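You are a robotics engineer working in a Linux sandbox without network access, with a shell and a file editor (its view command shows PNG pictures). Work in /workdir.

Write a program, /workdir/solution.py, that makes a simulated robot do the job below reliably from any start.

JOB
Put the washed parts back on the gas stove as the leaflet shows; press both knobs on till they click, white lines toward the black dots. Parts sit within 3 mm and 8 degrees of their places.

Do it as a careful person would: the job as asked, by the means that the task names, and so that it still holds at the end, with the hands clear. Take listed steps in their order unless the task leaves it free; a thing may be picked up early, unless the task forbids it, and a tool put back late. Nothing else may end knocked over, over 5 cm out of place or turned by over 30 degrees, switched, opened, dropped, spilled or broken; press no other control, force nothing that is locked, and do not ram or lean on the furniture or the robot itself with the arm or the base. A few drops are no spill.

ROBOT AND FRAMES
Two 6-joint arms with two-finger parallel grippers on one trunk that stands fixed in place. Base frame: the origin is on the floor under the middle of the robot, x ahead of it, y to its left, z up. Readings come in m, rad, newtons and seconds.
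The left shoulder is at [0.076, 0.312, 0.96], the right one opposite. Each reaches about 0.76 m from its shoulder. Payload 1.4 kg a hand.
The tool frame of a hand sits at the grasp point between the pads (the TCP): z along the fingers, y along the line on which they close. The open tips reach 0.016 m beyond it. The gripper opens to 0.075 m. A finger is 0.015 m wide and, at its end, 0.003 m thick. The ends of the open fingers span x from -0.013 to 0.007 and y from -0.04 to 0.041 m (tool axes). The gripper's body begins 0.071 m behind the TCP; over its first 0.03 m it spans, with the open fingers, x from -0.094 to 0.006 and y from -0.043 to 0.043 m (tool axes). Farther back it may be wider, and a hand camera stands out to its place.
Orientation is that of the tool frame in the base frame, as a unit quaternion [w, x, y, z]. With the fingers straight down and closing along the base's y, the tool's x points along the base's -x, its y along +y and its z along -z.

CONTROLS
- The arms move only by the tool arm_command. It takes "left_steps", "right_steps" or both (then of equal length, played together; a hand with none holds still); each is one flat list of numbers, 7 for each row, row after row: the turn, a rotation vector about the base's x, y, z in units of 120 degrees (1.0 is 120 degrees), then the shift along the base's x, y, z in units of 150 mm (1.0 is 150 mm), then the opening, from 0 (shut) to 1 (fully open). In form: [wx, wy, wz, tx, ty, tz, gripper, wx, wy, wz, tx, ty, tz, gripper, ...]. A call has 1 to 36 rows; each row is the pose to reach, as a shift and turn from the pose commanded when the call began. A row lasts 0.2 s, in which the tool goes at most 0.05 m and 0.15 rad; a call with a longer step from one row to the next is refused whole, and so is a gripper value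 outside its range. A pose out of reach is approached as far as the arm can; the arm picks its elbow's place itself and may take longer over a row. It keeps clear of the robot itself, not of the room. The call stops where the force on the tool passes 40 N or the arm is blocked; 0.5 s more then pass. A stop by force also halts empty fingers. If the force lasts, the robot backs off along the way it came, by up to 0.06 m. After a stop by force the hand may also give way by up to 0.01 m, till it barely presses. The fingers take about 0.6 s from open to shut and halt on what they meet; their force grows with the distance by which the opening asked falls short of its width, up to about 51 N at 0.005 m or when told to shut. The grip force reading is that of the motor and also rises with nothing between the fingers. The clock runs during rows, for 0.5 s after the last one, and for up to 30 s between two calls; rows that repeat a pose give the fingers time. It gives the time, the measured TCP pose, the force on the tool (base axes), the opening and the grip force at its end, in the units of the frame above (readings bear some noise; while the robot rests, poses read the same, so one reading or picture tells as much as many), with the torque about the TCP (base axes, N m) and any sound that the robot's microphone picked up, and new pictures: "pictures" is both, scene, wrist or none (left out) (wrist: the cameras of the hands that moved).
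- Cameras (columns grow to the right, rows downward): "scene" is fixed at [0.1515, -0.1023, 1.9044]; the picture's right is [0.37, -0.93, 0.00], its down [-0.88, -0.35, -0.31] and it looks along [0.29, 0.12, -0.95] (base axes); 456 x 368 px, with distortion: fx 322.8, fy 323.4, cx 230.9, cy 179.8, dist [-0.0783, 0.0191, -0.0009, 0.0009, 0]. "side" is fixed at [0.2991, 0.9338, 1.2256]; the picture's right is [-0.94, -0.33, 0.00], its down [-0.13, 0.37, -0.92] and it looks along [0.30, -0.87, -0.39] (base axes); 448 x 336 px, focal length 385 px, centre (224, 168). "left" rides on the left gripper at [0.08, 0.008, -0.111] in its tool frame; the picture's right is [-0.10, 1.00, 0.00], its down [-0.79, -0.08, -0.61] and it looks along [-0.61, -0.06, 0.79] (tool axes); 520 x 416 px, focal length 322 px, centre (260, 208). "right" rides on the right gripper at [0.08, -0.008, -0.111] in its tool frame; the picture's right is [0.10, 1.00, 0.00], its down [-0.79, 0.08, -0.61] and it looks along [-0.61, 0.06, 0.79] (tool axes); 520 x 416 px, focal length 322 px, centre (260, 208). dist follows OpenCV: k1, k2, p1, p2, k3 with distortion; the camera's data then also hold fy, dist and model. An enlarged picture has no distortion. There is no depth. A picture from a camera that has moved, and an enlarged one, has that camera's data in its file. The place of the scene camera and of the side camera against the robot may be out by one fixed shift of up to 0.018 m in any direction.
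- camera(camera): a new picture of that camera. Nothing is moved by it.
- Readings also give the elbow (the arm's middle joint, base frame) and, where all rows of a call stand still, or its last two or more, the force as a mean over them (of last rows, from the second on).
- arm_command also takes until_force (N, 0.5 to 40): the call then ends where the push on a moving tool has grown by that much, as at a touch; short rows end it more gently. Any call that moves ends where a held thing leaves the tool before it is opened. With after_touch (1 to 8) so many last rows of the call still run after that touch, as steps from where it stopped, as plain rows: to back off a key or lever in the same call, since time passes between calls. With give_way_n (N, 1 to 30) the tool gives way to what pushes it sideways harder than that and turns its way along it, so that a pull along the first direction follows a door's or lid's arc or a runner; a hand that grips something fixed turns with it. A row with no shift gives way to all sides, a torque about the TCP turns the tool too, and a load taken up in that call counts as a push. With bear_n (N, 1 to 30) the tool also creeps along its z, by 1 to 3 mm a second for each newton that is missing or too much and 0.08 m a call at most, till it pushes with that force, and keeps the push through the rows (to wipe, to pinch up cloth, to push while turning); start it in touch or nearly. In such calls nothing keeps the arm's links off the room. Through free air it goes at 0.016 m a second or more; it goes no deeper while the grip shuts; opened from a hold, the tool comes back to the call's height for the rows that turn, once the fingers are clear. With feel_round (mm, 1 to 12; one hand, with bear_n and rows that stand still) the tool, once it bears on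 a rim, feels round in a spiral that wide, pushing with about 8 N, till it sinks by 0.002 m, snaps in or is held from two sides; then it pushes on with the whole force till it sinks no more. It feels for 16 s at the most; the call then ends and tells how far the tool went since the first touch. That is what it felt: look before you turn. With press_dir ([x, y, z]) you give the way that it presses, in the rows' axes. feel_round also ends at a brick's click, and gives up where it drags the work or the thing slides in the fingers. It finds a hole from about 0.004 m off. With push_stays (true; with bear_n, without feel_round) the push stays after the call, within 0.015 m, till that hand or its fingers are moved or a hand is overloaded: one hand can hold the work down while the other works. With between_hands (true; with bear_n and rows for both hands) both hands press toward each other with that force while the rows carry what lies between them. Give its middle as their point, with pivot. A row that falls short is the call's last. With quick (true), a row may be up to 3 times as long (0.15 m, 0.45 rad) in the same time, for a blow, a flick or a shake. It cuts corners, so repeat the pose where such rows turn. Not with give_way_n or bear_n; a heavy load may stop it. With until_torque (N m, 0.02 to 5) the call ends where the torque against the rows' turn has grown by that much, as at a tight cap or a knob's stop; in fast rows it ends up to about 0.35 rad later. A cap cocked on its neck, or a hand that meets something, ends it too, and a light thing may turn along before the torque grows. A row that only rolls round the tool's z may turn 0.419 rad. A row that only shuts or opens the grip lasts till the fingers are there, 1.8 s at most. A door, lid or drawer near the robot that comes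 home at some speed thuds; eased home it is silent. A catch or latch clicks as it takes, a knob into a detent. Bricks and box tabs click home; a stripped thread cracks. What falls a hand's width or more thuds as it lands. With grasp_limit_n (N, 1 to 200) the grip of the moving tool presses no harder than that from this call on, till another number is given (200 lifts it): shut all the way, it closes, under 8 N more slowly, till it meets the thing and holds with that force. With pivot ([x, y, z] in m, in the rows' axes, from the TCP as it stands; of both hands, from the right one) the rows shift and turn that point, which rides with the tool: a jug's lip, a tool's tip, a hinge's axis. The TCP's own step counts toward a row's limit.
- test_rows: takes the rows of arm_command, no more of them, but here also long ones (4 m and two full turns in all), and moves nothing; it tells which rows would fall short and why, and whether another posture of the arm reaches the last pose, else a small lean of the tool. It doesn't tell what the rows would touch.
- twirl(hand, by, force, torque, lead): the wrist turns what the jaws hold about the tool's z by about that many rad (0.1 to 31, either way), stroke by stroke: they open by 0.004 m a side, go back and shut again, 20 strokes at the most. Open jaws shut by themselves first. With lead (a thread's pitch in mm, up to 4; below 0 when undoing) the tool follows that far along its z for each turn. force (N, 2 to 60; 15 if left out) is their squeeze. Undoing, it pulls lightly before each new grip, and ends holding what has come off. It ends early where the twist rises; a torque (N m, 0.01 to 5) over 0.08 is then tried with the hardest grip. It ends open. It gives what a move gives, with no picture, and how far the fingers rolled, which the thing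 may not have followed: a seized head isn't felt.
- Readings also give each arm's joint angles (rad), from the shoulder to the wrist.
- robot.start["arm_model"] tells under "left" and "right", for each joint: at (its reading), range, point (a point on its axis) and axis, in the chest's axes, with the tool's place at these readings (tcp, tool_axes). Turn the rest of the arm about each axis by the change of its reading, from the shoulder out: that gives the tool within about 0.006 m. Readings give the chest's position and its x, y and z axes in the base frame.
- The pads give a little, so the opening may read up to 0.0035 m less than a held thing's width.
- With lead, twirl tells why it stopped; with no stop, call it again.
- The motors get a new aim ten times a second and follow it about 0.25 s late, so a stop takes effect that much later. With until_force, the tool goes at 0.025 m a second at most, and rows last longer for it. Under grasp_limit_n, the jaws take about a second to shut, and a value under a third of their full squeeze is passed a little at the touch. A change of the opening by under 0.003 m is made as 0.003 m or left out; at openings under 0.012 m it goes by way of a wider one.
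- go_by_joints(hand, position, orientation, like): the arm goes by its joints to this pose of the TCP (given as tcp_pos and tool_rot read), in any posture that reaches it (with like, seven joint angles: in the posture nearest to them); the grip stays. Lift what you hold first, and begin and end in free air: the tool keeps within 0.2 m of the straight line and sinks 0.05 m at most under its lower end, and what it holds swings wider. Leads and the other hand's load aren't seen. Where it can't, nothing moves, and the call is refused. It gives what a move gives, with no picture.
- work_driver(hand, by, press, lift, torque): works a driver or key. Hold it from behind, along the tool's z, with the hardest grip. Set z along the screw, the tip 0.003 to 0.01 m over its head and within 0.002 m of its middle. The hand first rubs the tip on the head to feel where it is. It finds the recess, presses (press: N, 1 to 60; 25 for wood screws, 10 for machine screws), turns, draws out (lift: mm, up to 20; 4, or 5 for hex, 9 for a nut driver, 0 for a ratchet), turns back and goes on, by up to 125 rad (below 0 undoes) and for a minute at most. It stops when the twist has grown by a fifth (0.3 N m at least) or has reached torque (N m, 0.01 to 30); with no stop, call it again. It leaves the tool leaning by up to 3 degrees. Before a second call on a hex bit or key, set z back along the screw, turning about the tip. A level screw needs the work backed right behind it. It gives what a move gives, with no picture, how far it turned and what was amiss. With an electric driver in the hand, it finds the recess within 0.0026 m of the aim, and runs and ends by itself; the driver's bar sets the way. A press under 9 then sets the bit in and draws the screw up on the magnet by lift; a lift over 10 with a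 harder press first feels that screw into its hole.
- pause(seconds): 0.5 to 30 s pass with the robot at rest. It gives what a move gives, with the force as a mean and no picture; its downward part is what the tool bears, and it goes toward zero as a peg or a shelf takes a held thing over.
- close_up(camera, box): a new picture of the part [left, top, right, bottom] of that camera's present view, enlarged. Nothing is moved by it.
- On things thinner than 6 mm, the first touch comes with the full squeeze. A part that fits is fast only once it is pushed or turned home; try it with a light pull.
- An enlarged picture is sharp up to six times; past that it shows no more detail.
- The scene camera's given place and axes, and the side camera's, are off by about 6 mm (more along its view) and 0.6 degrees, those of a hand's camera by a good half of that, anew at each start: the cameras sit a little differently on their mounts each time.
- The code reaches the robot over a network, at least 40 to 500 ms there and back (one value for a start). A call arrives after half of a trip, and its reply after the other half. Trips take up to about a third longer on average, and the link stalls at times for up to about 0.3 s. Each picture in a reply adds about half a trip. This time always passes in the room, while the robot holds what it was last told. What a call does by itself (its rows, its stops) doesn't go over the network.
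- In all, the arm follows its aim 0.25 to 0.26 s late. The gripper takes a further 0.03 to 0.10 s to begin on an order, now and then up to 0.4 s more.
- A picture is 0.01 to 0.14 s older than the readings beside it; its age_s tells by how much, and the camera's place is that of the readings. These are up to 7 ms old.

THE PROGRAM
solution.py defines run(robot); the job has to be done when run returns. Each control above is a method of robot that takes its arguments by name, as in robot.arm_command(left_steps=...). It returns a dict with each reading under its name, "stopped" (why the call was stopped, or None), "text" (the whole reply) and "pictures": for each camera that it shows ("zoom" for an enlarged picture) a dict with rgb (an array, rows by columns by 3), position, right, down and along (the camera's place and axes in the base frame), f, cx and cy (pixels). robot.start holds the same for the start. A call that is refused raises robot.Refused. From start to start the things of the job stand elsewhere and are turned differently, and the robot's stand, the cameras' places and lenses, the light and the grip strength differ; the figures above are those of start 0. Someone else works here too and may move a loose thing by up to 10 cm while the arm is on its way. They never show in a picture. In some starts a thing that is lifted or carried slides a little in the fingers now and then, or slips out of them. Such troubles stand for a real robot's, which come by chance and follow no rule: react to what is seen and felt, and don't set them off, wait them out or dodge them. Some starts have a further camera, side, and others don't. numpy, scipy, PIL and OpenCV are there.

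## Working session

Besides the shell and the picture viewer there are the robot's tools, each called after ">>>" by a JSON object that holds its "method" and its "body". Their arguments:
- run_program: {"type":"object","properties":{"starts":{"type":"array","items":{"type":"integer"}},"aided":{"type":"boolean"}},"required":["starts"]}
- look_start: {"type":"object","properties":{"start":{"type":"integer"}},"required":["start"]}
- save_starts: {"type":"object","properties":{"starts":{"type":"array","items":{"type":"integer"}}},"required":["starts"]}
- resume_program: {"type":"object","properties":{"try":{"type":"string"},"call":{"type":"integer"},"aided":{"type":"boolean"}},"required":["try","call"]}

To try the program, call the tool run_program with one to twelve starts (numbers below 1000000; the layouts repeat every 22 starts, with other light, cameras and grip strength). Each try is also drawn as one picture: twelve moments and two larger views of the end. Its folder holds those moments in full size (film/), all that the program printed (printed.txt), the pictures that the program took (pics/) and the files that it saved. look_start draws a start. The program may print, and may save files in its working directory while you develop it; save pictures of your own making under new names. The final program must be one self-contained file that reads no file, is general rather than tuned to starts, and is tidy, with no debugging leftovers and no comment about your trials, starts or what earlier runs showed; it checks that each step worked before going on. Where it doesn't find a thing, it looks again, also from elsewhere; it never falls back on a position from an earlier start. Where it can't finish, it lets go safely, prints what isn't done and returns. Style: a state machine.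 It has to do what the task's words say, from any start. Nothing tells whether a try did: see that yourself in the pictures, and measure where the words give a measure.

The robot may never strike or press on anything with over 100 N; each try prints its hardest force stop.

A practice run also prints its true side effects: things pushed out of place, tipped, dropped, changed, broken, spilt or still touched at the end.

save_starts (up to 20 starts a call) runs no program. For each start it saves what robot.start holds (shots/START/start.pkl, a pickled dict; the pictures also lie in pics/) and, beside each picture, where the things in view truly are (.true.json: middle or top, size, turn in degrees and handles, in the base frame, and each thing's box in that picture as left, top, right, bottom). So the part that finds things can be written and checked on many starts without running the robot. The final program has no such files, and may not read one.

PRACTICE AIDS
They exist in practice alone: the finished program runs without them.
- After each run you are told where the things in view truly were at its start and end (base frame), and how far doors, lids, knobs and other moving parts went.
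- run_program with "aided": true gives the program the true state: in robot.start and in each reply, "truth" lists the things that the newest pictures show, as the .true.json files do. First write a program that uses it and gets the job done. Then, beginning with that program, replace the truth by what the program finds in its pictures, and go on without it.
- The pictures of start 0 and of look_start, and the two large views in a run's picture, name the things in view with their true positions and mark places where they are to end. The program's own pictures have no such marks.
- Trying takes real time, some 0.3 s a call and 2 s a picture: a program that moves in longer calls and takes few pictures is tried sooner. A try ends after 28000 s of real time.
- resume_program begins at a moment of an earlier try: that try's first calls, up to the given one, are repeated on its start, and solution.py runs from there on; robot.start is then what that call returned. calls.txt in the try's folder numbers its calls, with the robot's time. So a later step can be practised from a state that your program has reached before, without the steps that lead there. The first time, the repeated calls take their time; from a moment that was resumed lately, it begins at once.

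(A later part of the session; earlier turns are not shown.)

```bash
cd /workdir && cat src/i_task.py
```

```text
# ---------------------------------------------------------------- the job

def ball(centre, radius):
    return centre + radius * np.vstack([np.eye(3), -np.eye(3)])


def likeliest_hole(stuck_at):
    """The offset at which a hidden hole most likely lies, given those at which a part did not go in."""
    spots = lattice((-4, 4), (-4, 4), (0,), 0.25) * MM

    def bell(centre, width):
        return np.exp(-0.5 * np.sum((spots - centre)[:, :2] ** 2, 1) / width ** 2)

    return spots[np.argmax(bell(0, 1.3 * MM) * np.prod([1 - 0.6 * bell(spot, 0.7 * MM) for spot in stuck_at], 0))]


class Job:
    """A state machine: each state is a method that does one step, checks it and returns the next state.

    wake -> survey -> calibrate -> choose -> look -> plan -> approach -> take -> carry -> align -> insert
    -> confirm (-> press) -> release -> check -> choose ... -> inspect -> finish. A stopped move leads to recover.
    """
    MOST_TRIES, MOST_MISSES, MOST_MISHAPS = 12, 7, 20
    STOVE_VIEWS = ((-0.12, 0.12, 0.11, -25, 18), (-0.12, 0.02, 0.08, -60, 22), (-0.09, 0.07, 0.09, 0, 32),
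                   (-0.14, 0.06, 0.15, -20, 15), (-0.1, 0.1, 0.13, -40, 28))     # over the stove: x, y, z, heading, lean

    def __init__(self, robot):
        self.robot = robot
        self.arms = [Arm(robot, name) for name in ("left", "right")]
        self.boxes = survey_boxes(robot.start["pictures"]["scene"])
        self.parked, self.calibrated = set(), set()
        self.table = self.part = self.route = self.grasp = None
        self.hold = self.place = self.place_name = None
        self.clearest = 0.0     # the best score with which the part at hand has been seen from close by
        self.stuck_at = []      # where, beside its place, it has failed to go in
        self.mishaps = self.fresh_starts = self.inspections = self.misses = self.glances = 0

    def run(self):
        state = self.wake
        while state:
            state = self.step(state)

    def step(self, state):
        try:
            return state()
        except (Mishap, self.robot.Refused, ValueError, cv2.error) as trouble:
            self.arm = getattr(trouble, "arm", self.arm)
            print(f"Trouble with the {self.arm.name} arm: {trouble}")
            print(__import__("traceback").format_exc() * (not isinstance(trouble, Mishap)))  #D
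            self.mishaps += 1
            return self.recover if self.mishaps < self.MOST_MISHAPS + 4 else self.report

    # -- helpers

    def terrain(self):
        return self.table.terrain() if self.table else Terrain(TABLE_HEIGHT + 0.1)

    def park(self, *arms):
        for arm in arms:
            if arm not in self.parked:
                arm.travel(facing((0.1, 0.52 * arm.sign, 1.0), 70 * DEG * arm.sign, 0), self.terrain(), opening=75)
                self.parked.add(arm)

    def use(self, arm):
        self.park(*(other for other in self.arms if other is not arm))
        self.parked.discard(arm)
        self.arm = arm

    def overview(self):
        """A picture of the whole table from above. If the stove has moved, what is known moves with it."""
        self.park(*self.arms)
        view = mosaic([self.robot.close_up(camera="scene", box=box)["pictures"]["zoom"] for box in self.boxes])
        if self.table:
            fit = follow_stove(self.table.stove, view)
            self.note("stove followed", fit, self.table.stove)  #D
            if fit.score > 0.3 and length(difference(fit.pose, self.table.stove) / spread(1.5, 1, 1, 0.4)) > 1:
                self.table.move_stove(fit.pose)
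                self.calibrated.clear()
                for arm in self.arms:
                    arm.calibration.distrust()
        return view

    def screens(self, *without):
        """The parts whose places are known, as things that hide what lies behind them."""
        return [(part.kind.shape, part.pose, 1.5 * MM) for part in self.table.parts
                if part.pose is not None and part not in without]

    def close_up(self, T, margin):
        """An enlarged view of the part at hand, expected at this pose."""
        kind = self.part.kind
        view = View(self.arm.close_up(ball(apply(T, kind.middle), kind.radius + margin)))
        return self.arm.aim([view], self.screens(self.part))[0]

    def sight_stove(self, close_ups=(), screens=()):
        """Correct the arm's idea of its pose by the stove in its pictures; true if it was seen about where expected."""
        arm, stove = self.arm, self.table.stove
        views = arm.aim([View(arm.picture()), *close_ups], [*self.screens(), *screens])
        from_above = views[0].eye[2] - stove[2, 3] > 0.035
        doubt = arm.doubt_at(stove[:3, 3])
        fit = refind_stove(stove, views, doubt)
        if fit.score < 0.45 and from_above:
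            fit = refind_stove(stove, views, doubt + np.diag(spread(12, 12, 2.5, 1.5) ** 2))
        noise = fit.covariance + np.diag(spread(0.2, 0.2, 0.05, 0.05) ** 2)
        step = difference(fit.pose, stove)
        surprise = step @ np.linalg.solve(doubt + noise, step)
        believed = fit.score > 0.45 and (surprise < 40 or from_above and fit.merit > (90 if surprise < 150 else 180))
        if believed:
            if surprise > 150:
                arm.calibration.distrust()
            arm.learn(stove, fit.pose, noise)
        arm.aim(views, self.screens(self.part))
        self.note("stove" + " IGNORED" * (not believed) + " z%.0f" % surprise, fit, stove, views[0])  #D
        return believed and surprise < 150

    def holding(self):
        return self.arm.loaded and abs(self.arm.width + 1 - self.grasp.grip.width) < 3.5

    def held_pose(self):
        return self.arm.tool @ inverse(self.hold)

    def see_in_hand(self, *other_holds):
        """Measure how the part sits in the fingers, where it may have slid or swung."""
        arm, kind = self.arm, self.part.kind
        view = self.close_up(self.held_pose(), 0.014)
        if not self.holding():
            raise Mishap(arm, f"the {self.part.name} is not gripped as it was")
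        fit = max((track(kind, view, arm.tool @ inverse(hold), spread(2, 2, 4, 4)) for hold in (self.hold, *other_holds)),
                  key=lambda fit: fit.merit)
        if fit.score < max(0.5, 0.85 * self.clearest):
            slid = [arm.tool @ pose((x, 0, z), turn([0, swing * DEG, 0])) @ inverse(self.hold) for swing in range(-48, 49, 8)
                    for x, z in itertools.product((-0.008, 0, 0.008), repeat=2)]
            others = [track(kind, view, T, spread(2, 2, 4, 4)) for _, T in matches(kind.shape, slid, view, 6 * MM, MM)[:3]]
            fit = max([fit] + [other for other in others if other.merit > 1.1 * fit.merit], key=lambda fit: fit.merit)
        self.note("in hand", fit, self.held_pose(), view, kind)  #D
        if fit.score < 0.38:
            raise Mishap(arm, f"the {self.part.name} is not to be seen in the hand")
        self.hold, self.clearest = inverse(fit.pose) @ arm.tool, fit.score
        return view

    def entry(self):
        return self.part.kind.entry if self.place_name == "seat" else 0

    def sweep(self):
        return self.part.kind.sweep * (1 + self.misses % 2 / 2) if self.place_name == "seat" else 0

    def forward(self):
        return Posture(self.arm.base, self.goal()).out

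    def goal(self, height=0.0):
        """The tool's pose with the part at this height over its place."""
        return shifted(self.place @ self.hold, height * UP)

    def aim(self, height=0.0):
        """The goal, moved to where the part is best set down to find its way in."""
        return shifted(self.goal(height), likeliest_hole(self.stuck_at) - self.sweep() * self.forward())

    def viewpoint(self):
        """A pose from which the hand's camera sees the part, from another side at each try."""
        arm, part = self.arm, self.part
        azimuth = np.arctan2(*(part.middle - arm.base)[1::-1])
        nearest = 0.13 if part.kind is SUPPORT else 0.08
        options = np.array(list(itertools.product(range(-45, 46, 15), range(0, 56, 5), (0, 0.04, 0.1, 0.17))))
        tools = np.array([backed(facing(part.middle, azimuth + swing * DEG, lean * DEG), nearest + farther) for swing, lean, farther in options])
        wanted = ((-30, 0, 30)[part.tries % 3], 0, 0)
        return tools[np.argmin(tool_costs(arm, tools, 75, self.terrain(), 0) + np.sum(((options - wanted) / (35, 30, 0.03)) ** 2, 1))]

    def identify(self, view):
        """Fit the part near where it is thought to be, however it lies."""
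        part, kind, sigma = self.part, self.part.kind, spread(8, 8, 6, 10)
        if kind is SUPPORT:
            turned = [part.pose @ pose(rotation=about_z(yaw * DEG)) for yaw in range(-45, 45, 5)]
            guesses = [part.pose] + [T for _, T in matches(kind.shape, turned, view, 25 * MM, 3 * MM)[:1]]
            return max((fit_support(T, [view], 15 * MM) for T in guesses), key=lambda fit: fit.merit)
        spot = np.r_[part.middle[:2], apply(part.pose, kind.shape.sparse_cloud)[:, 2].min()]
        spots = [spot] + [spot + height * UP for height in (0.012, 0.024) if spot[2] > self.table.stove[2, 3] - 0.01]
        fit = max((recognise(kind, view, guesses, 25 * MM, sigma) for guesses in
                   ([part.pose], [T for at in spots for T in stances(kind, at, range(0, 61, 15))])), key=lambda fit: fit.credit)
        if fit.score < 0.6 or part.lost_at:
            fallen = recognise(kind, view, stances(kind, spot, range(75, 181, 15)), 25 * MM, sigma)
            fit = fallen if fallen.credit > 1.1 * fit.credit + 3 else fit
        return right_way_up(kind, fit, view, sigma) if kind in CROWNS + CAPS and kind.shown_by(fit) else fit

    def not_there(self):
        """Look from above again; if the hand has been here in vain before, its aim may be at fault."""
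        if self.table.vain_visits(self.part.kind, self.part.pose):
            self.calibrated.discard(self.arm)
            self.arm.calibration.distrust()
        self.part.not_found_at.append(self.part.middle)
        return self.survey

    def note(self, *what):  #D
        pass  #D
  #D
    # -- states: getting to know the table

    def wake(self):
        for arm in self.arms:
            if not arm.find_mount():
                self.park(arm)
                arm.find_mount()
        return self.survey

    def survey(self):
        view = self.overview()
        if self.table is None:
            stove = find_stove(view)
            self.note("stove in scene", stove)  #D
            if stove.score < 0.3:
                return self.start_afresh
            self.table = Table(stove.pose, [fit.pose for fit in find_boards(view, stove.pose) if fit.score > 0.3])
        self.table.locate(view)
        return self.calibrate

    def calibrate(self):
        for arm in self.arms[::-1]:
            if arm in self.calibrated:
                continue
            self.use(arm)
            sightings = 0
            for x, y, z, heading, lean in self.STOVE_VIEWS:
                if sightings < 3:
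                    tool = facing(apply(self.table.stove, (x, y * arm.sign, z)), heading * DEG * arm.sign, lean * DEG)
                    arm.travel(tool, self.terrain())
                    sightings += self.sight_stove()
            if sightings < 2:
                return self.start_afresh
            self.calibrated.add(arm)
        return self.choose

    def start_afresh(self):
        self.park(*self.arms)
        self.table, self.calibrated = None, set()
        for arm in self.arms:
            arm.calibration = Calibration(arm.base)
        self.fresh_starts += 1
        return self.survey if self.fresh_starts < 3 else self.finish

    # -- states: taking a part

    def choose(self):
        self.part = part = next((part for part in self.table.parts if not part.seated), None)
        if part is None:
            return self.inspect
        part.tries += 1
        if part.tries > self.MOST_TRIES or self.mishaps >= self.MOST_MISHAPS:
            return self.finish
        if part.pose is None:
            return self.survey
        self.route = Route(self.table, self.arms, part)
        grasp = self.route.best_grasp(None if self.arm in self.parked else self.arm)
        self.use(grasp.arm if grasp else min(self.arms, key=lambda arm: flat_distance(arm.base, part.middle)))
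        return self.look

    def look(self):
        arm, part, kind = self.arm, self.part, self.part.kind
        on_stove = self.table.on_stove(part.middle)
        arm.travel(self.viewpoint(), self.terrain(), opening=75)
        view = self.close_up(part.pose, 0.03)
        if on_stove:
            self.sight_stove()
            arm.aim([view], self.screens(part))
        fit = self.identify(view)
        self.note("look", fit, part.pose, view, kind)  #D
        if not kind.shown_by(fit):
            return self.not_there()
        part.pose = fit.pose
        part.seated = self.table.in_place(part)
        if part.seated:
            return self.choose
        drop = self.table.ground().drop(apply(part.pose, kind.shape.cloud))
        self.note("drop %.1f" % (drop / MM))  #D
        if abs(drop) < 0.012 and not on_stove:
            before = arm.tool
            arm.learn(shifted(part.pose, -drop * UP), part.pose, np.diag(spread(100, 1.5, 30, 30) ** 2))
            part.pose = arm.tool @ inverse(before) @ part.pose
        self.clearest = fit.score
        return self.plan

    def plan(self):
        self.grasp = self.route.best_grasp(self.arm)
        if self.grasp is None:
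            return self.not_there()
        return self.approach if self.grasp.arm is self.arm else self.choose

    def approach(self):
        arm, part = self.arm, self.part
        arm.travel(backed(part.pose @ self.grasp.tool, 0.033), self.terrain(), opening=self.grasp.opening)
        view = self.close_up(part.pose, 0.015)
        fit = track(part.kind, view, part.pose, spread(3, 3, 1.5, 2))
        self.note("approach", fit, part.pose, view, part.kind)  #D
        if fit.score > max(0.38, 0.55 * self.clearest):
            part.pose, self.clearest = fit.pose, fit.score
            return self.take
        fit = self.identify(view)
        self.note("second look", fit, part.pose, view, part.kind)  #D
        arm.move(backed(arm.tool, 0.04))
        if not part.kind.shown_by(fit) or part.tries >= self.MOST_TRIES:
            return self.choose
        part.pose, part.tries = fit.pose, part.tries + 1
        return self.plan

    def take(self):
        arm, part, grasp = self.arm, self.part, self.grasp
        tool = part.pose @ grasp.tool
        arm.move(backed(tool, 0.01), pace=0.015)
        arm.settle(backed(tool, 0.004), 2 * MM, 1)
        arm.settle(tool, 1.2 * MM, 3)
        arm.trace("take", tool)  #D
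        self.hold = inverse(part.pose) @ arm.tool
        arm.grip(0)
        if not self.holding():
            if not arm.loaded:
                part.not_found_at.append(part.middle)
            part.failed.append((grasp.grip, grasp.twist))
            arm.grip(grasp.opening)
            arm.move(backed(tool, 0.05))
            return self.choose
        self.hold[:3, 3] -= self.hold[:3, 1] * (self.hold[:3, 1] @ (self.hold[:3, 3] - grasp.tool[:3, 3]))
        lifted = shifted(arm.tool, self.route.rise * UP)
        part.pose, part.clicked, part.lost_at, part.not_found_at = None, False, [], []
        arm.clicked = False
        arm.move(lifted, pace=0.01)
        arm.settle(lifted, 4 * MM, 2)
        arm.clicked = False
        arm.allow_for_sag()
        self.see_in_hand(*[grasp.shut] * (not np.allclose(grasp.shut, grasp.tool)))
        self.misses, self.stuck_at = 0, []
        return self.carry

    # -- states: putting it in its place

    def carry(self):
        arm, kind = self.arm, self.part.kind
        names = ("seat", "rest") if self.misses < self.MOST_MISSES else ("rest",)
        self.place_name, self.place = self.route.best_place(self.grasp, self.hold, names)
        if self.place is None:
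            return self.let_go
        self.glances = 0
        load = apply(inverse(self.hold), kind.shape.sparse_cloud)
        arm.travel(self.aim(self.entry() + 0.014), self.terrain(), load)
        return self.align

    def align(self):
        arm, kind = self.arm, self.part.kind
        self.sight_stove([self.see_in_hand()], [(kind.shape, self.held_pose(), 1.5 * MM)])
        if not kind.period:
            self.place = self.place @ pose(rotation=about_z(yaw_of(inverse(self.place) @ self.held_pose())))
        self.glances += 1
        if self.glances == 1 and not np.isfinite(self.route.release_costs(self.place_name, self.grasp, self.goal()[None])[0]):
            name, place = self.route.best_place(self.grasp, self.hold, ("seat", "rest"))
            if place is None or name != self.place_name or length(difference(place, self.place)[3:]) > 15 * DEG:
                return self.carry
        hover = self.aim(self.entry() + 3.5 * MM)
        miss = arm.miss(hover)
        arm.trace("seen", self.goal())  #D
        if self.glances > 1 and (length(miss[:2]) < 1.1 * MM and length(miss[3:]) < 1.3 * DEG or self.glances > 3):
            return self.insert
        arm.sink(hover, 7)
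        return self.align if self.place_name == "seat" else self.insert

    def insert(self):
        """Lower the part until it is in or bears on something; one with a sweep is slid on until it drops in."""
        arm, goal, forward = self.arm, self.goal(), self.forward()
        arm.clicked = False
        free_lag, free_force = arm.lag, arm.force[2]
        step = arm.miss(self.aim())
        offset, touched = -arm.miss(goal)[:3], []
        step[2] = -min(offset[2] + 1.5 * MM, 5.5 * MM)
        for _ in range(16):
            arm.nudge(step, 3 * MM)
            arm.trace("down" if step[2] else "slide", goal)  #D
            offset = -arm.miss(goal)[:3]
            touched += [offset] if offset[2] < self.entry() + MM else []
            skidding = touched and flat_distance(offset, touched[0]) > 3 * MM + 2 * self.sweep()
            bearing = arm.lag - free_lag > (4.5 if self.sweep() else 5.5) * MM or arm.force[2] - free_force > 11
            sliding = self.sweep() and offset[2] > self.entry() - 2.5 * MM and offset @ forward < self.sweep()
            if offset[2] < 0.8 * MM or skidding or bearing and not sliding:
                break
            step = np.r_[1.5 * MM * forward if bearing else -min(offset[2] + 1.5 * MM, 5.5 * MM) * UP, 0, 0, 0]
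        self.stuck_at += touched[::max(1, len(touched) // 2)] or [offset]
        return self.confirm if self.place_name == "seat" else self.release

    def confirm(self):
        kind = self.part.kind
        self.see_in_hand()
        miss = difference(self.held_pose(), self.place)
        gap = (apply(self.held_pose(), kind.shape.sparse_cloud) - apply(self.place, kind.shape.sparse_cloud))[:, 2].max()
        self.note("gap %.1f" % (gap / MM), Fit(self.held_pose()), self.place)  #D
        if gap > min(kind.entry - 2 * MM, 7.5 * MM) or kind is KNOB and abs(miss[5]) > 6 * DEG and not self.arm.clicked:
            return self.retry
        return self.press if kind is KNOB else self.release

    def press(self):
        arm = self.arm
        for _ in range(12):
            if arm.clicked or length(arm.force) > 31:
                break
            arm.nudge(np.r_[-3 * MM * UP, 0, 0, 0], 3 * MM)
            arm.trace("press", self.goal())  #D
        return self.release if arm.clicked else self.retry

    def retry(self):
        arm = self.arm
        arm.move(shifted(arm.tool, max(self.goal(self.entry() + 0.011)[2, 3] - arm.tool[2, 3], 0.004) * UP), pace=0.01)
        self.misses += 1
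        self.glances = 0
        if self.misses < self.MOST_MISSES:
            return self.align
        self.part.failed.append((self.grasp.grip, self.grasp.twist))
        return self.carry

    def release(self):
        arm, part = self.arm, self.part
        part.pose, part.clicked = self.held_pose(), arm.clicked
        arm.nudge(0.7 * difference(arm.reading, arm.command))
        arm.grip(self.grasp.grip.opening)
        arm.move(backed(arm.tool, 0.045))
        arm.allow_for_sag()
        if tilt_of(self.place) > 10 * DEG:
            part.lost_at = [self.table.ground().under(part.middle)]
        return self.check if self.place_name == "seat" else self.choose

    def check(self):
        part, kind = self.part, self.part.kind
        view = self.close_up(part.pose, 0.015)
        self.sight_stove([view])
        fit = max((track(kind, view, guess, spread(2, 3, 3, 3)) for guess in (part.pose, self.place)), key=lambda fit: fit.merit)
        self.note("placed", fit, self.place, view, kind)  #D
        if fit.score > 0.4:
            part.pose = fit.pose
            part.seated = self.table.in_place(part)
        return self.choose

    # -- states: trouble, and the end

    def recover(self):
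        """After a stopped move: get clear, then go on with the part in the hand or look for it."""
        arm, part = self.arm, self.part
        self.parked.discard(arm)
        if arm.opening > 0:
            arm.move(shifted(backed(arm.tool, 0.03), 0.01 * UP))
            return self.survey
        if arm.clicked and part.kind is KNOB:
            return self.release
        if not arm.loaded or not self.holding() or self.misses >= self.MOST_MISSES or self.mishaps >= self.MOST_MISHAPS:
            return self.let_go
        self.misses += 3
        arm.move(shifted(arm.tool, 0.02 * UP))
        self.see_in_hand()
        return self.carry

    def let_go(self):
        """Lower what the hand may still hold onto whatever lies under it, and open."""
        arm, part = self.arm, self.part
        held = self.held_pose()
        part.pose, part.lost_at = None, [self.table.ground().under(apply(held, part.kind.middle))]
        if arm.loaded:
            points = np.vstack([apply(held, part.kind.shape.sparse_cloud), apply(arm.tool, hand_cloud(round(arm.width)))])
            lowered = shifted(arm.tool, -max(self.terrain().clearance_below(points) - 2 * MM, 0) * UP)
            try:
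                arm.move(lowered, pace=0.005, until_force=20)
            except Mishap:
                pass
            arm.grip(self.grasp.opening)
        arm.move(shifted(backed(arm.tool, 0.03), 0.015 * UP))
        return self.survey

    def inspect(self):
        """Look the finished stove over from above; what is in doubt is looked at from close by."""
        self.inspections += 1
        view = self.overview()
        for part in self.table.parts:
            if part.kind not in BODIES + CROWNS:
                view.screens = self.screens(part)
                fit = track(part.kind, view, self.table.seat(part), spread(1.5, 0.5, 1, 3))
                self.note("inspect " + part.name, fit, self.table.seat(part))  #D
                part.seated = self.inspections > 1 or fit.score > 0.35 and flat_distance(fit.pose[:3, 3], self.table.seat(part)[:3, 3]) < 4.5 * MM
        return self.finish if all(part.seated for part in self.table.parts) else self.choose

    def finish(self):
        self.park(*self.arms)
        return self.report

    def report(self):
        if self.table is None:
            print("Not done: the stove was not found.")
        for part in self.table.parts if self.table else ():
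            if not part.seated:
                print(f"Not done: the {part.name} is not in its place.")


def run(robot):
    Job(robot).run()
```

```bash
cd /workdir && cat dev/log.py dev/flip.py dev/spy.py tools/replan.py build.sh
```

```text
import base64, zlib, builtins, traceback
_LOG=open('log.txt','w')
def print(*a): builtins.print(*a,file=_LOG,flush=True)
_U=spread(1,1,1,1)
def _fmt(v,n=1): return '['+' '.join(f'{x:.{n}f}' for x in v)+']'
class Dev(Job):
    stop_after=None
    def note(s,what,fit=None,ref=None,view=None,kind=None):
        n=len(s.robot.calls); txt=f'  #{n} {what}'
        if fit is not None:
            if fit.score: txt+=f' s{fit.score:.2f} m{fit.merit:.0f}'
            if ref is not None: txt+=' '+_fmt(difference(fit.pose,ref)/_U)
            if kind is not None: txt+=f' tilt{tilt_of(fit.pose)/DEG:.0f}'
        print(txt)
        if view is not None:
            s.shots.append(dict(n=n,what=what,jpg=cv2.imencode('.png',view.rgb)[1],focal=view.focal,centre=view.centre,camera=view.camera,reported=view.reported,
              kind=kind.name if kind else None,pose=None if fit is None else fit.pose,ref=ref,tool=s.arm.tool,width=s.arm.width,stove=s.table.stove,hold=s.hold,part=s.table.parts.index(s.part) if s.part else -1,
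              others=[p.pose for p in s.table.parts]))
    def overview(s):
        v=Job.overview(s); s.overviews.append(dict(n=len(s.robot.calls),png=cv2.imencode('.png',np.clip(v.rgb,0,255).round().astype(np.uint8))[1],camera=v.camera,focal=v.focal,centre=v.centre)); return v
    def snapshot(s,state):
        idx=lambda l,x: None if x is None or x not in l else list(l).index(x)
        t=s.table; g=s.grasp
        return dict(state=state.__name__,n=len(s.robot.calls),
          arms=[{k:v for k,v in a.__dict__.items() if k not in('robot','reply','lens','calibration')}|dict(cal=dict(a.calibration.__dict__),lens=(a.lens.camera,a.lens.focal,a.lens.centre,a.lens.size)) for a in s.arms],
          parked=[a in s.parked for a in s.arms],calibrated=[a in s.calibrated for a in s.arms],
          table=t and dict(stove=t.stove,boards=t.boards,first_seen=[(k.name,T) for k,T in t.first_seen],parts=[{k:v for k,v in p.__dict__.items() if k not in('kind','failed')} for p in t.parts]),
          part=t and idx(t.parts,s.part),arm=idx(s.arms,s.arm),
          grasp=g and s.part and g.grip in s.part.kind.grips and dict(g.__dict__,arm=idx(s.arms,g.arm),grip=idx(s.part.kind.grips,g.grip)),
          origin=s.route and s.route.origin,
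          rest={k:v for k,v in s.__dict__.items() if k not in('robot','arms','parked','calibrated','table','part','arm','grasp','route','shots','snaps','overviews') and not callable(v)})
    def restore(s,robot,d):
        s.robot=robot; s.arms=[]
        for x in d['arms']:
            a=Arm.__new__(Arm); x=dict(x); cal=x.pop('cal'); lens=x.pop('lens'); a.__dict__.update(x); a.robot=robot; a.reply=robot.start
            a.calibration=Calibration(a.base); a.calibration.__dict__.update(cal); a.lens=View.__new__(View); a.lens.camera,a.lens.focal,a.lens.centre,a.lens.size=lens; s.arms.append(a)
        s.parked={a for a,p in zip(s.arms,d['parked']) if p}; s.calibrated={a for a,p in zip(s.arms,d['calibrated']) if p}
        s.table=Table(d['table']['stove'],d['table']['boards']); s.table.first_seen=[(next(k for st in LEAFLET for k in st if k.name==n),T) for n,T in d['table']['first_seen']]
        if d.get('first'): s.table.first_view=overview_view(d['first'])
        for p,x in zip(s.table.parts,d['table']['parts']): p.__dict__.update(x)
        s.part=None if d['part'] is None else s.table.parts[d['part']]; s.arm=None if d['arm'] is None else s.arms[d['arm']]
        g=d['grasp']; s.grasp=Grasp(**dict(g,arm=s.arms[g['arm']],grip=s.part.kind.grips[g['grip']])) if g else None
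        s.__dict__.update(d['rest']); s.route=None
        if s.part:
            was=s.part.pose
            if was is None: s.part.pose=pose(d['origin'])
            s.route=Route(s.table,s.arms,s.part); s.part.pose=was
        robot.calls+=[None]*d['n']
        return getattr(s,d['state'])
    def go(s,state):
        s.shots=[]; s.snaps=[]; s.overviews=[]; events=[]
        try:
            while state:
                s.snaps.append(pickle.dumps(s.snapshot(state)))
                t=next((c['reply']['t'] for c in s.robot.calls[::-1] if c and 't' in c['reply']),0)
                name=state.__name__
                if name=='look': print('==',s.part.name,s.arm.name,f't{t:.0f}')
                extra=''
                if name in('approach','carry','align'):
                    H=s.grasp.tool if name=='approach' else s.hold
                    extra=f' g{s.part.kind.grips.index(s.grasp.grip)} lean{np.arccos(-H[2,2])/DEG:.0f} w{s.arm.width:.1f} F{_fmt(s.arm.force,0)} '+(f'c{s.grasp.cost:.1f} tw{length(difference(s.grasp.tool,s.grasp.shut)[3:])/DEG:.0f}' if name=='approach' else s.place_name if name=='align' else '')
                if name in('retry','recover','let_go','start_afresh') or name=='survey' and s.table: events.append(f"{name[:3]}{s.table.parts.index(s.part) if s.part else ''}")
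                print(f'#{len(s.robot.calls)} {name}{extra}')
                state=s.step(state)
                if state and s.stop_after and s.stop_after(state): break
        except Exception: print(traceback.format_exc()); builtins.print(traceback.format_exc()[-600:])
        finally:
            if s.table: builtins.print('seated',''.join('X' if p.seated else '.' for p in s.table.parts),'tries',''.join('%x'%p.tries for p in s.table.parts),*events[:25])
            s.robot.dump(); pickle.dump(dict(shots=s.shots,snaps=s.snaps,overviews=s.overviews),open('log.pkl','wb'))
def overview_view(o):
    v=View.__new__(View); v.rgb=cv2.imdecode(o['png'],1).astype(np.float32); v.focal=o['focal']; v.centre=o['centre']; v.camera=v.reported=o['camera']
    v.size=np.array(v.rgb.shape[1::-1]); v._slopes={}; v._fields={}; v.screens=[]; return v
RESUME=None
def run(robot):
    robot=Spy(robot)
    if RESUME:
        job=Dev.__new__(Dev); job.go(job.restore(robot,pickle.loads(zlib.decompress(base64.b64decode(RESUME)))))
    else:
        job=Dev(robot); job.go(job.wake)

_Base=Dev
class Dev(_Base):
    """practice only: lays some parts down overturned, to exercise the recovery"""
    flipped=None
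    def targets(s):
        h=int(abs(s.robot.start['left_tcp_pos'][0])*1e4)
        return FLIPS[h%len(FLIPS)], h//7%2
    def choose(s):
        if s.flipped is None:
            s.flipped=[]
            for k,p in enumerate(s.table.parts): p.seated=k not in s.targets()[0]
        for p in s.table.parts:
            if not p.seated and p.tries>=8: print('GAVE UP',p.name); builtins.print('GAVE UP',p.name); p.seated=True; p.pose=p.pose if p.pose is not None else s.table.seat(p)
        if all(s.table.parts[k].seated for k in s.targets()[0]): return s.finish
        return _Base.choose(s)
    def plan(s):
        k=s.table.parts.index(s.part)
        if k in s.targets()[0] and k not in s.flipped:
            keep=s.route.onward
            s.route.onward=lambda arm,grip: np.zeros(holds(grip)[1].shape)+((LEANS[:,None]-45)/8)**2+(0 if arm is s.arm else 1e3)
            s.grasp=s.route.best_grasp(s.arm); s.route.onward=keep
            if s.grasp and s.grasp.arm is s.arm: return s.approach
            s.flipped.append(k)
        return _Base.plan(s)
    def carry(s):
        k=s.table.parts.index(s.part)
        if k not in s.targets()[0] or k in s.flipped: return _Base.carry(s)
        s.flipped.append(k); arm,kind,r=s.arm,s.part.kind,s.route; options=[]
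        spots=[r.origin,apply(s.table.stove,(-0.09,0.14*arm.sign,0)),apply(s.table.stove,(-0.12,0.03*arm.sign,0)),apply(s.table.stove,(-0.12,0.28*arm.sign,-0.057))]
        for j,spot in enumerate(spots):
            az=np.arctan2(*(spot-arm.base)[1::-1]); places=pose(rotation=about_z(az))@WRIST_TURNS@inverse(s.hold)
            low=apply(places,kind.shape.sparse_cloud)[...,2].min(1)
            places=shifted(places,spot+0.02*UP-np.c_[apply(places,kind.middle[None])[:,0,:2],low])
            c=r.release_costs('rest',s.grasp,places@s.hold)+((np.pi-np.arccos(np.clip(places[:,2,2],-1,1)))/(15*DEG))**2+(3 if (j in(1,2))==s.targets()[1] else 0)
            c+=np.where(r.around.clearance(apply(places,kind.shape.sparse_cloud))<0.005,np.inf,0)
            options.append((c.min(),j,places[np.argmin(c)]))
        c,j,place=min(options,key=lambda o:o[0]); print(f'FLIP {s.part.name} spot {j} cost {c:.1f} tilt {tilt_of(place)/DEG:.0f}')
        if not np.isfinite(c): return _Base.carry(s)
        arm.travel(place@s.hold,s.terrain(),apply(inverse(s.hold),kind.shape.sparse_cloud))
        s.part.lost_at=[s.table.ground().under(apply(s.held_pose(),kind.middle))]
        arm.grip(s.grasp.opening); arm.move(shifted(backed(arm.tool,0.03),0.015*UP)); s.part.tries=0
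        return s.survey
FLIPS=[(8,9),(8,9),(0,2,4),(1,3,5)]
import pickle, time as _time
np.set_printoptions(precision=4,suppress=True,linewidth=200)
class Spy:
    def __init__(s,robot):
        s.robot=robot; s.start=robot.start; s.Refused=robot.Refused; s.calls=[]; s.t0=_time.time(); s.wait=0
    def __getattr__(s,name):
        f=getattr(s.robot,name)
        def g(**kw):
            t=_time.time(); r=f(**kw); s.wait+=_time.time()-t
            s.calls.append(dict(name=name,kw=kw,wall=_time.time()-t,reply={k:v for k,v in r.items() if k not in('pictures',)}))
            odd=[l for l in r['text'].split('\n') if not l.startswith(('left','right','t:','chest','stops so'))]
            if name=='arm_command' and odd: print('  !',len(s.calls),odd)
            return r
        return g
    def dump(s):
        pickle.dump(s.calls,open('calls.pkl','wb')); print('wall',round(_time.time()-s.t0),'waited',round(s.wait),'cpu',round(_time.process_time()))
"""usage: replan.py RUNDIR...: plan each part again from the pose at which it was first seen from close by"""
exec(open('/workdir/tools/dev.py').read())
def short(k): w=k.name.split(); return w[0][0]+w[-1][:3]
for d in sys.argv[1:]:
    snaps=[pickle.loads(s) for s in pickle.load(open(d+'/log.pkl','rb'))['snaps']]; row=[]; done=set()
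    for sn in snaps:
        if sn['state']!='plan' or sn['part'] in done: continue
        done.add(sn['part']); arms=[]
        for x in sn['arms']:
            a=Arm.__new__(Arm); a.name=x['name']; a.base=x['base']; a.sign=x['sign']; a.calibration=Calibration(a.base); a.calibration.__dict__.update(x['cal']); arms.append(a)
        tb=Table(sn['table']['stove'],sn['table']['boards'])
        for p,x in zip(tb.parts,sn['table']['parts']): p.__dict__.update(x)
        p=tb.parts[sn['part']]; txt=short(p.kind)
        for leg in range(3):
            r=Route(tb,arms,p); g=r.best_grasp(None)
            if g is None: txt+=' NONE'; break
            pl=r.best_place(g,g.shut,('seat','rest'))
            txt+=f" {g.arm.name[0].upper()}{p.kind.grips.index(g.grip)}:{np.arccos(-g.shut[2,2])/DEG:.0f}"
            p.pose=pl[1]
            if pl[0]=='seat': break
        row.append(txt)
    print(d.split('start')[1],'|'.join(row),flush=True)
#!/bin/bash
# usage: build.sh [dev files...]   (no dev files: the clean final program, with the #D lines stripped)
cd /workdir
if [ $# -gt 0 ]; then cat src/*.py "$@" > solution.py; else cat src/*.py | grep -v '  #D$' > solution.py; fi
python -m py_compile solution.py && wc -l solution.py
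```

```bash
cd /workdir && (time python tools/replan.py runs/020_start* > /tmp/rp1.txt 2>&1 &  time python tools/replan.py runs/016_start* > /tmp/rp2.txt 2>&1; wait); cat /tmp/rp1.txt /tmp/rp2.txt
```

```text
22 lbod L0:45|sbod R0:45|lcro R0:50|scro R1:40|lcap L0:45|scap R0:40|psup L0:65|psup R0:55|gkno L2:35|gkno R1:25
36 lbod L0:35 L0:45|sbod R0:40|lcro R0:45|scro L1:35 R1:35|lcap L0:45|scap R1:15 R0:35|psup L0:35|psup R0:50|gkno L1:30|gkno R1:15
39 lbod L0:40 L0:45|sbod R0:40|lcro R1:45|scro R1:35|lcap L0:45|scap R0:35|psup L0:40|psup R0:45|gkno L0:25|gkno R1:5
40 lbod L0:40 R0:45|sbod R0:40|lcro R1:45|scro R1:35|lcap L1:45|scap R0:35|psup L0:50|psup R0:45|gkno L0:30|gkno R1:5
41 lbod L0:45 R0:45|sbod R0:40|lcro R0:45|scro L1:45 R1:35|lcap R1:45|scap R0:35|psup L0:50|psup R0:40|gkno R0:55 R1:30|gkno R1:15
42 lbod L0:45|sbod R0:40|lcro R1:45|scro L1:40 R1:35|lcap R0:45|scap R0:35|psup L0:45|psup R0:55|gkno L0:30|gkno R0:10
44 lbod L0:45|sbod R0:45|lcro R0:50|scro R1:40|lcap L0:45|scap R0:40|psup L0:65|psup R0:55|gkno L2:35|gkno R1:25
45 lbod L0:35|sbod R0:40|lcro L1:45|scro L0:50|lcap L1:35|scap R0:40|psup L0:35|psup R0:30|gkno L0:15|gkno R1:25
46 lbod L0:50|sbod R0:35|lcro R0:40|scro L1:45 R1:30|lcap R0:40|scap R0:30|psup L0:50|psup R0:60|gkno L1:35|gkno R1:40 R1:5
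47 lbod L0:45|sbod R0:45|lcro R0:45|scro L1:40 R1:35|lcap L0:45|scap R0:35|psup L0:45|psup R0:35|gkno L0:30|gkno R0:15
48 lbod L0:45|sbod R0:35|lcro R1:45|scro L1:40 R1:35|lcap R1:45|scap R0:35|psup L0:60|psup R0:40|gkno L0:30|gkno R1:15
49 lbod L0:45|sbod R0:35|lcro R1:45|scro R1:50|lcap R1:45|scap R0:35|psup L0:45|psup R0:55|gkno L0:30|gkno R2:70 R0:20
20 lbod L0:45|sbod R0:35|lcro R1:45|scro L1:40 R1:35|lcap R0:45|scap R0:35|psup L0:45|psup R0:55|gkno L0:30|gkno R0:10
22 lbod L0:45|sbod R0:45|lcro R0:50|scro R1:40|lcap L0:45|scap R0:40|psup L0:60|psup R0:55|gkno L2:30|gkno R1:25
23 lbod L0:35|sbod R0:40|lcro L0:45|scro L1:50|lcap L0:35|scap R0:40|psup L0:35|psup R0:30|gkno L0:15|gkno R1:25
26 lbod L0:45|sbod R0:35|lcro R1:45|scro L1:40 R1:35|lcap R1:45|scap R0:35|psup L0:60|psup R0:40|gkno L1:35|gkno R1:15
27 lbod L0:45|sbod R0:35|lcro R1:45|scro R1:50|lcap R0:45|scap R0:35|psup L0:45|psup R0:55|gkno L0:30|gkno R0:70 R0:20
29 lbod L0:35 L0:45|sbod R0:40|lcro R1:45|scro L1:35 R1:35|lcap L0:45|scap R0:35|psup L0:45|psup R0:40|gkno L1:0|gkno R0:15
30 lbod L0:45|sbod R0:40|lcro R0:45|scro L1:30 R1:35|lcap L0:45|scap R0:35|psup L0:45|psup R0:55|gkno L0:20|gkno R0:20
31 lbod L0:45|sbod R0:40|lcro R0:45|scro L1:40 R1:35|lcap L1:45|scap R0:35|psup L0:40|psup R0:60|gkno L0:25|gkno R1:15
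32 lbod L0:45|sbod R0:35|lcro R0:45|scro R1:35|lcap L0:45|scap R0:35|psup L0:55|psup R0:40|gkno L0:30|gkno R1:15
33 lbod L0:45|sbod R0:40|lcro R0:45|scro R1:50|lcap L1:10 L0:45|scap R1:30|psup L0:50|psup R0:30|gkno L0:30|gkno R1:20
34 lbod L0:40 R0:45|sbod R0:35|lcro R1:45|scro R1:30|lcap R0:45|scap R0:30|psup L0:45|psup R0:45|gkno L0:30|gkno R0:15
43 lbod L0:50|sbod R0:35|lcro R1:45|scro L1:50 R1:35|lcap R0:45|scap R0:45|psup L0:55|psup R0:50|gkno L0:35|gkno R1:15
real	0m55.821s
user	0m54.106s
sys	0m0.809s

real	1m3.770s
user	1m2.559s
sys	0m0.483s
```

```bash
cd /workdir && cp -r src /tmp/src_v7 && ./build.sh dev/spy.py dev/log.py dev/flip.py
```

```text
2239 solution.py
```

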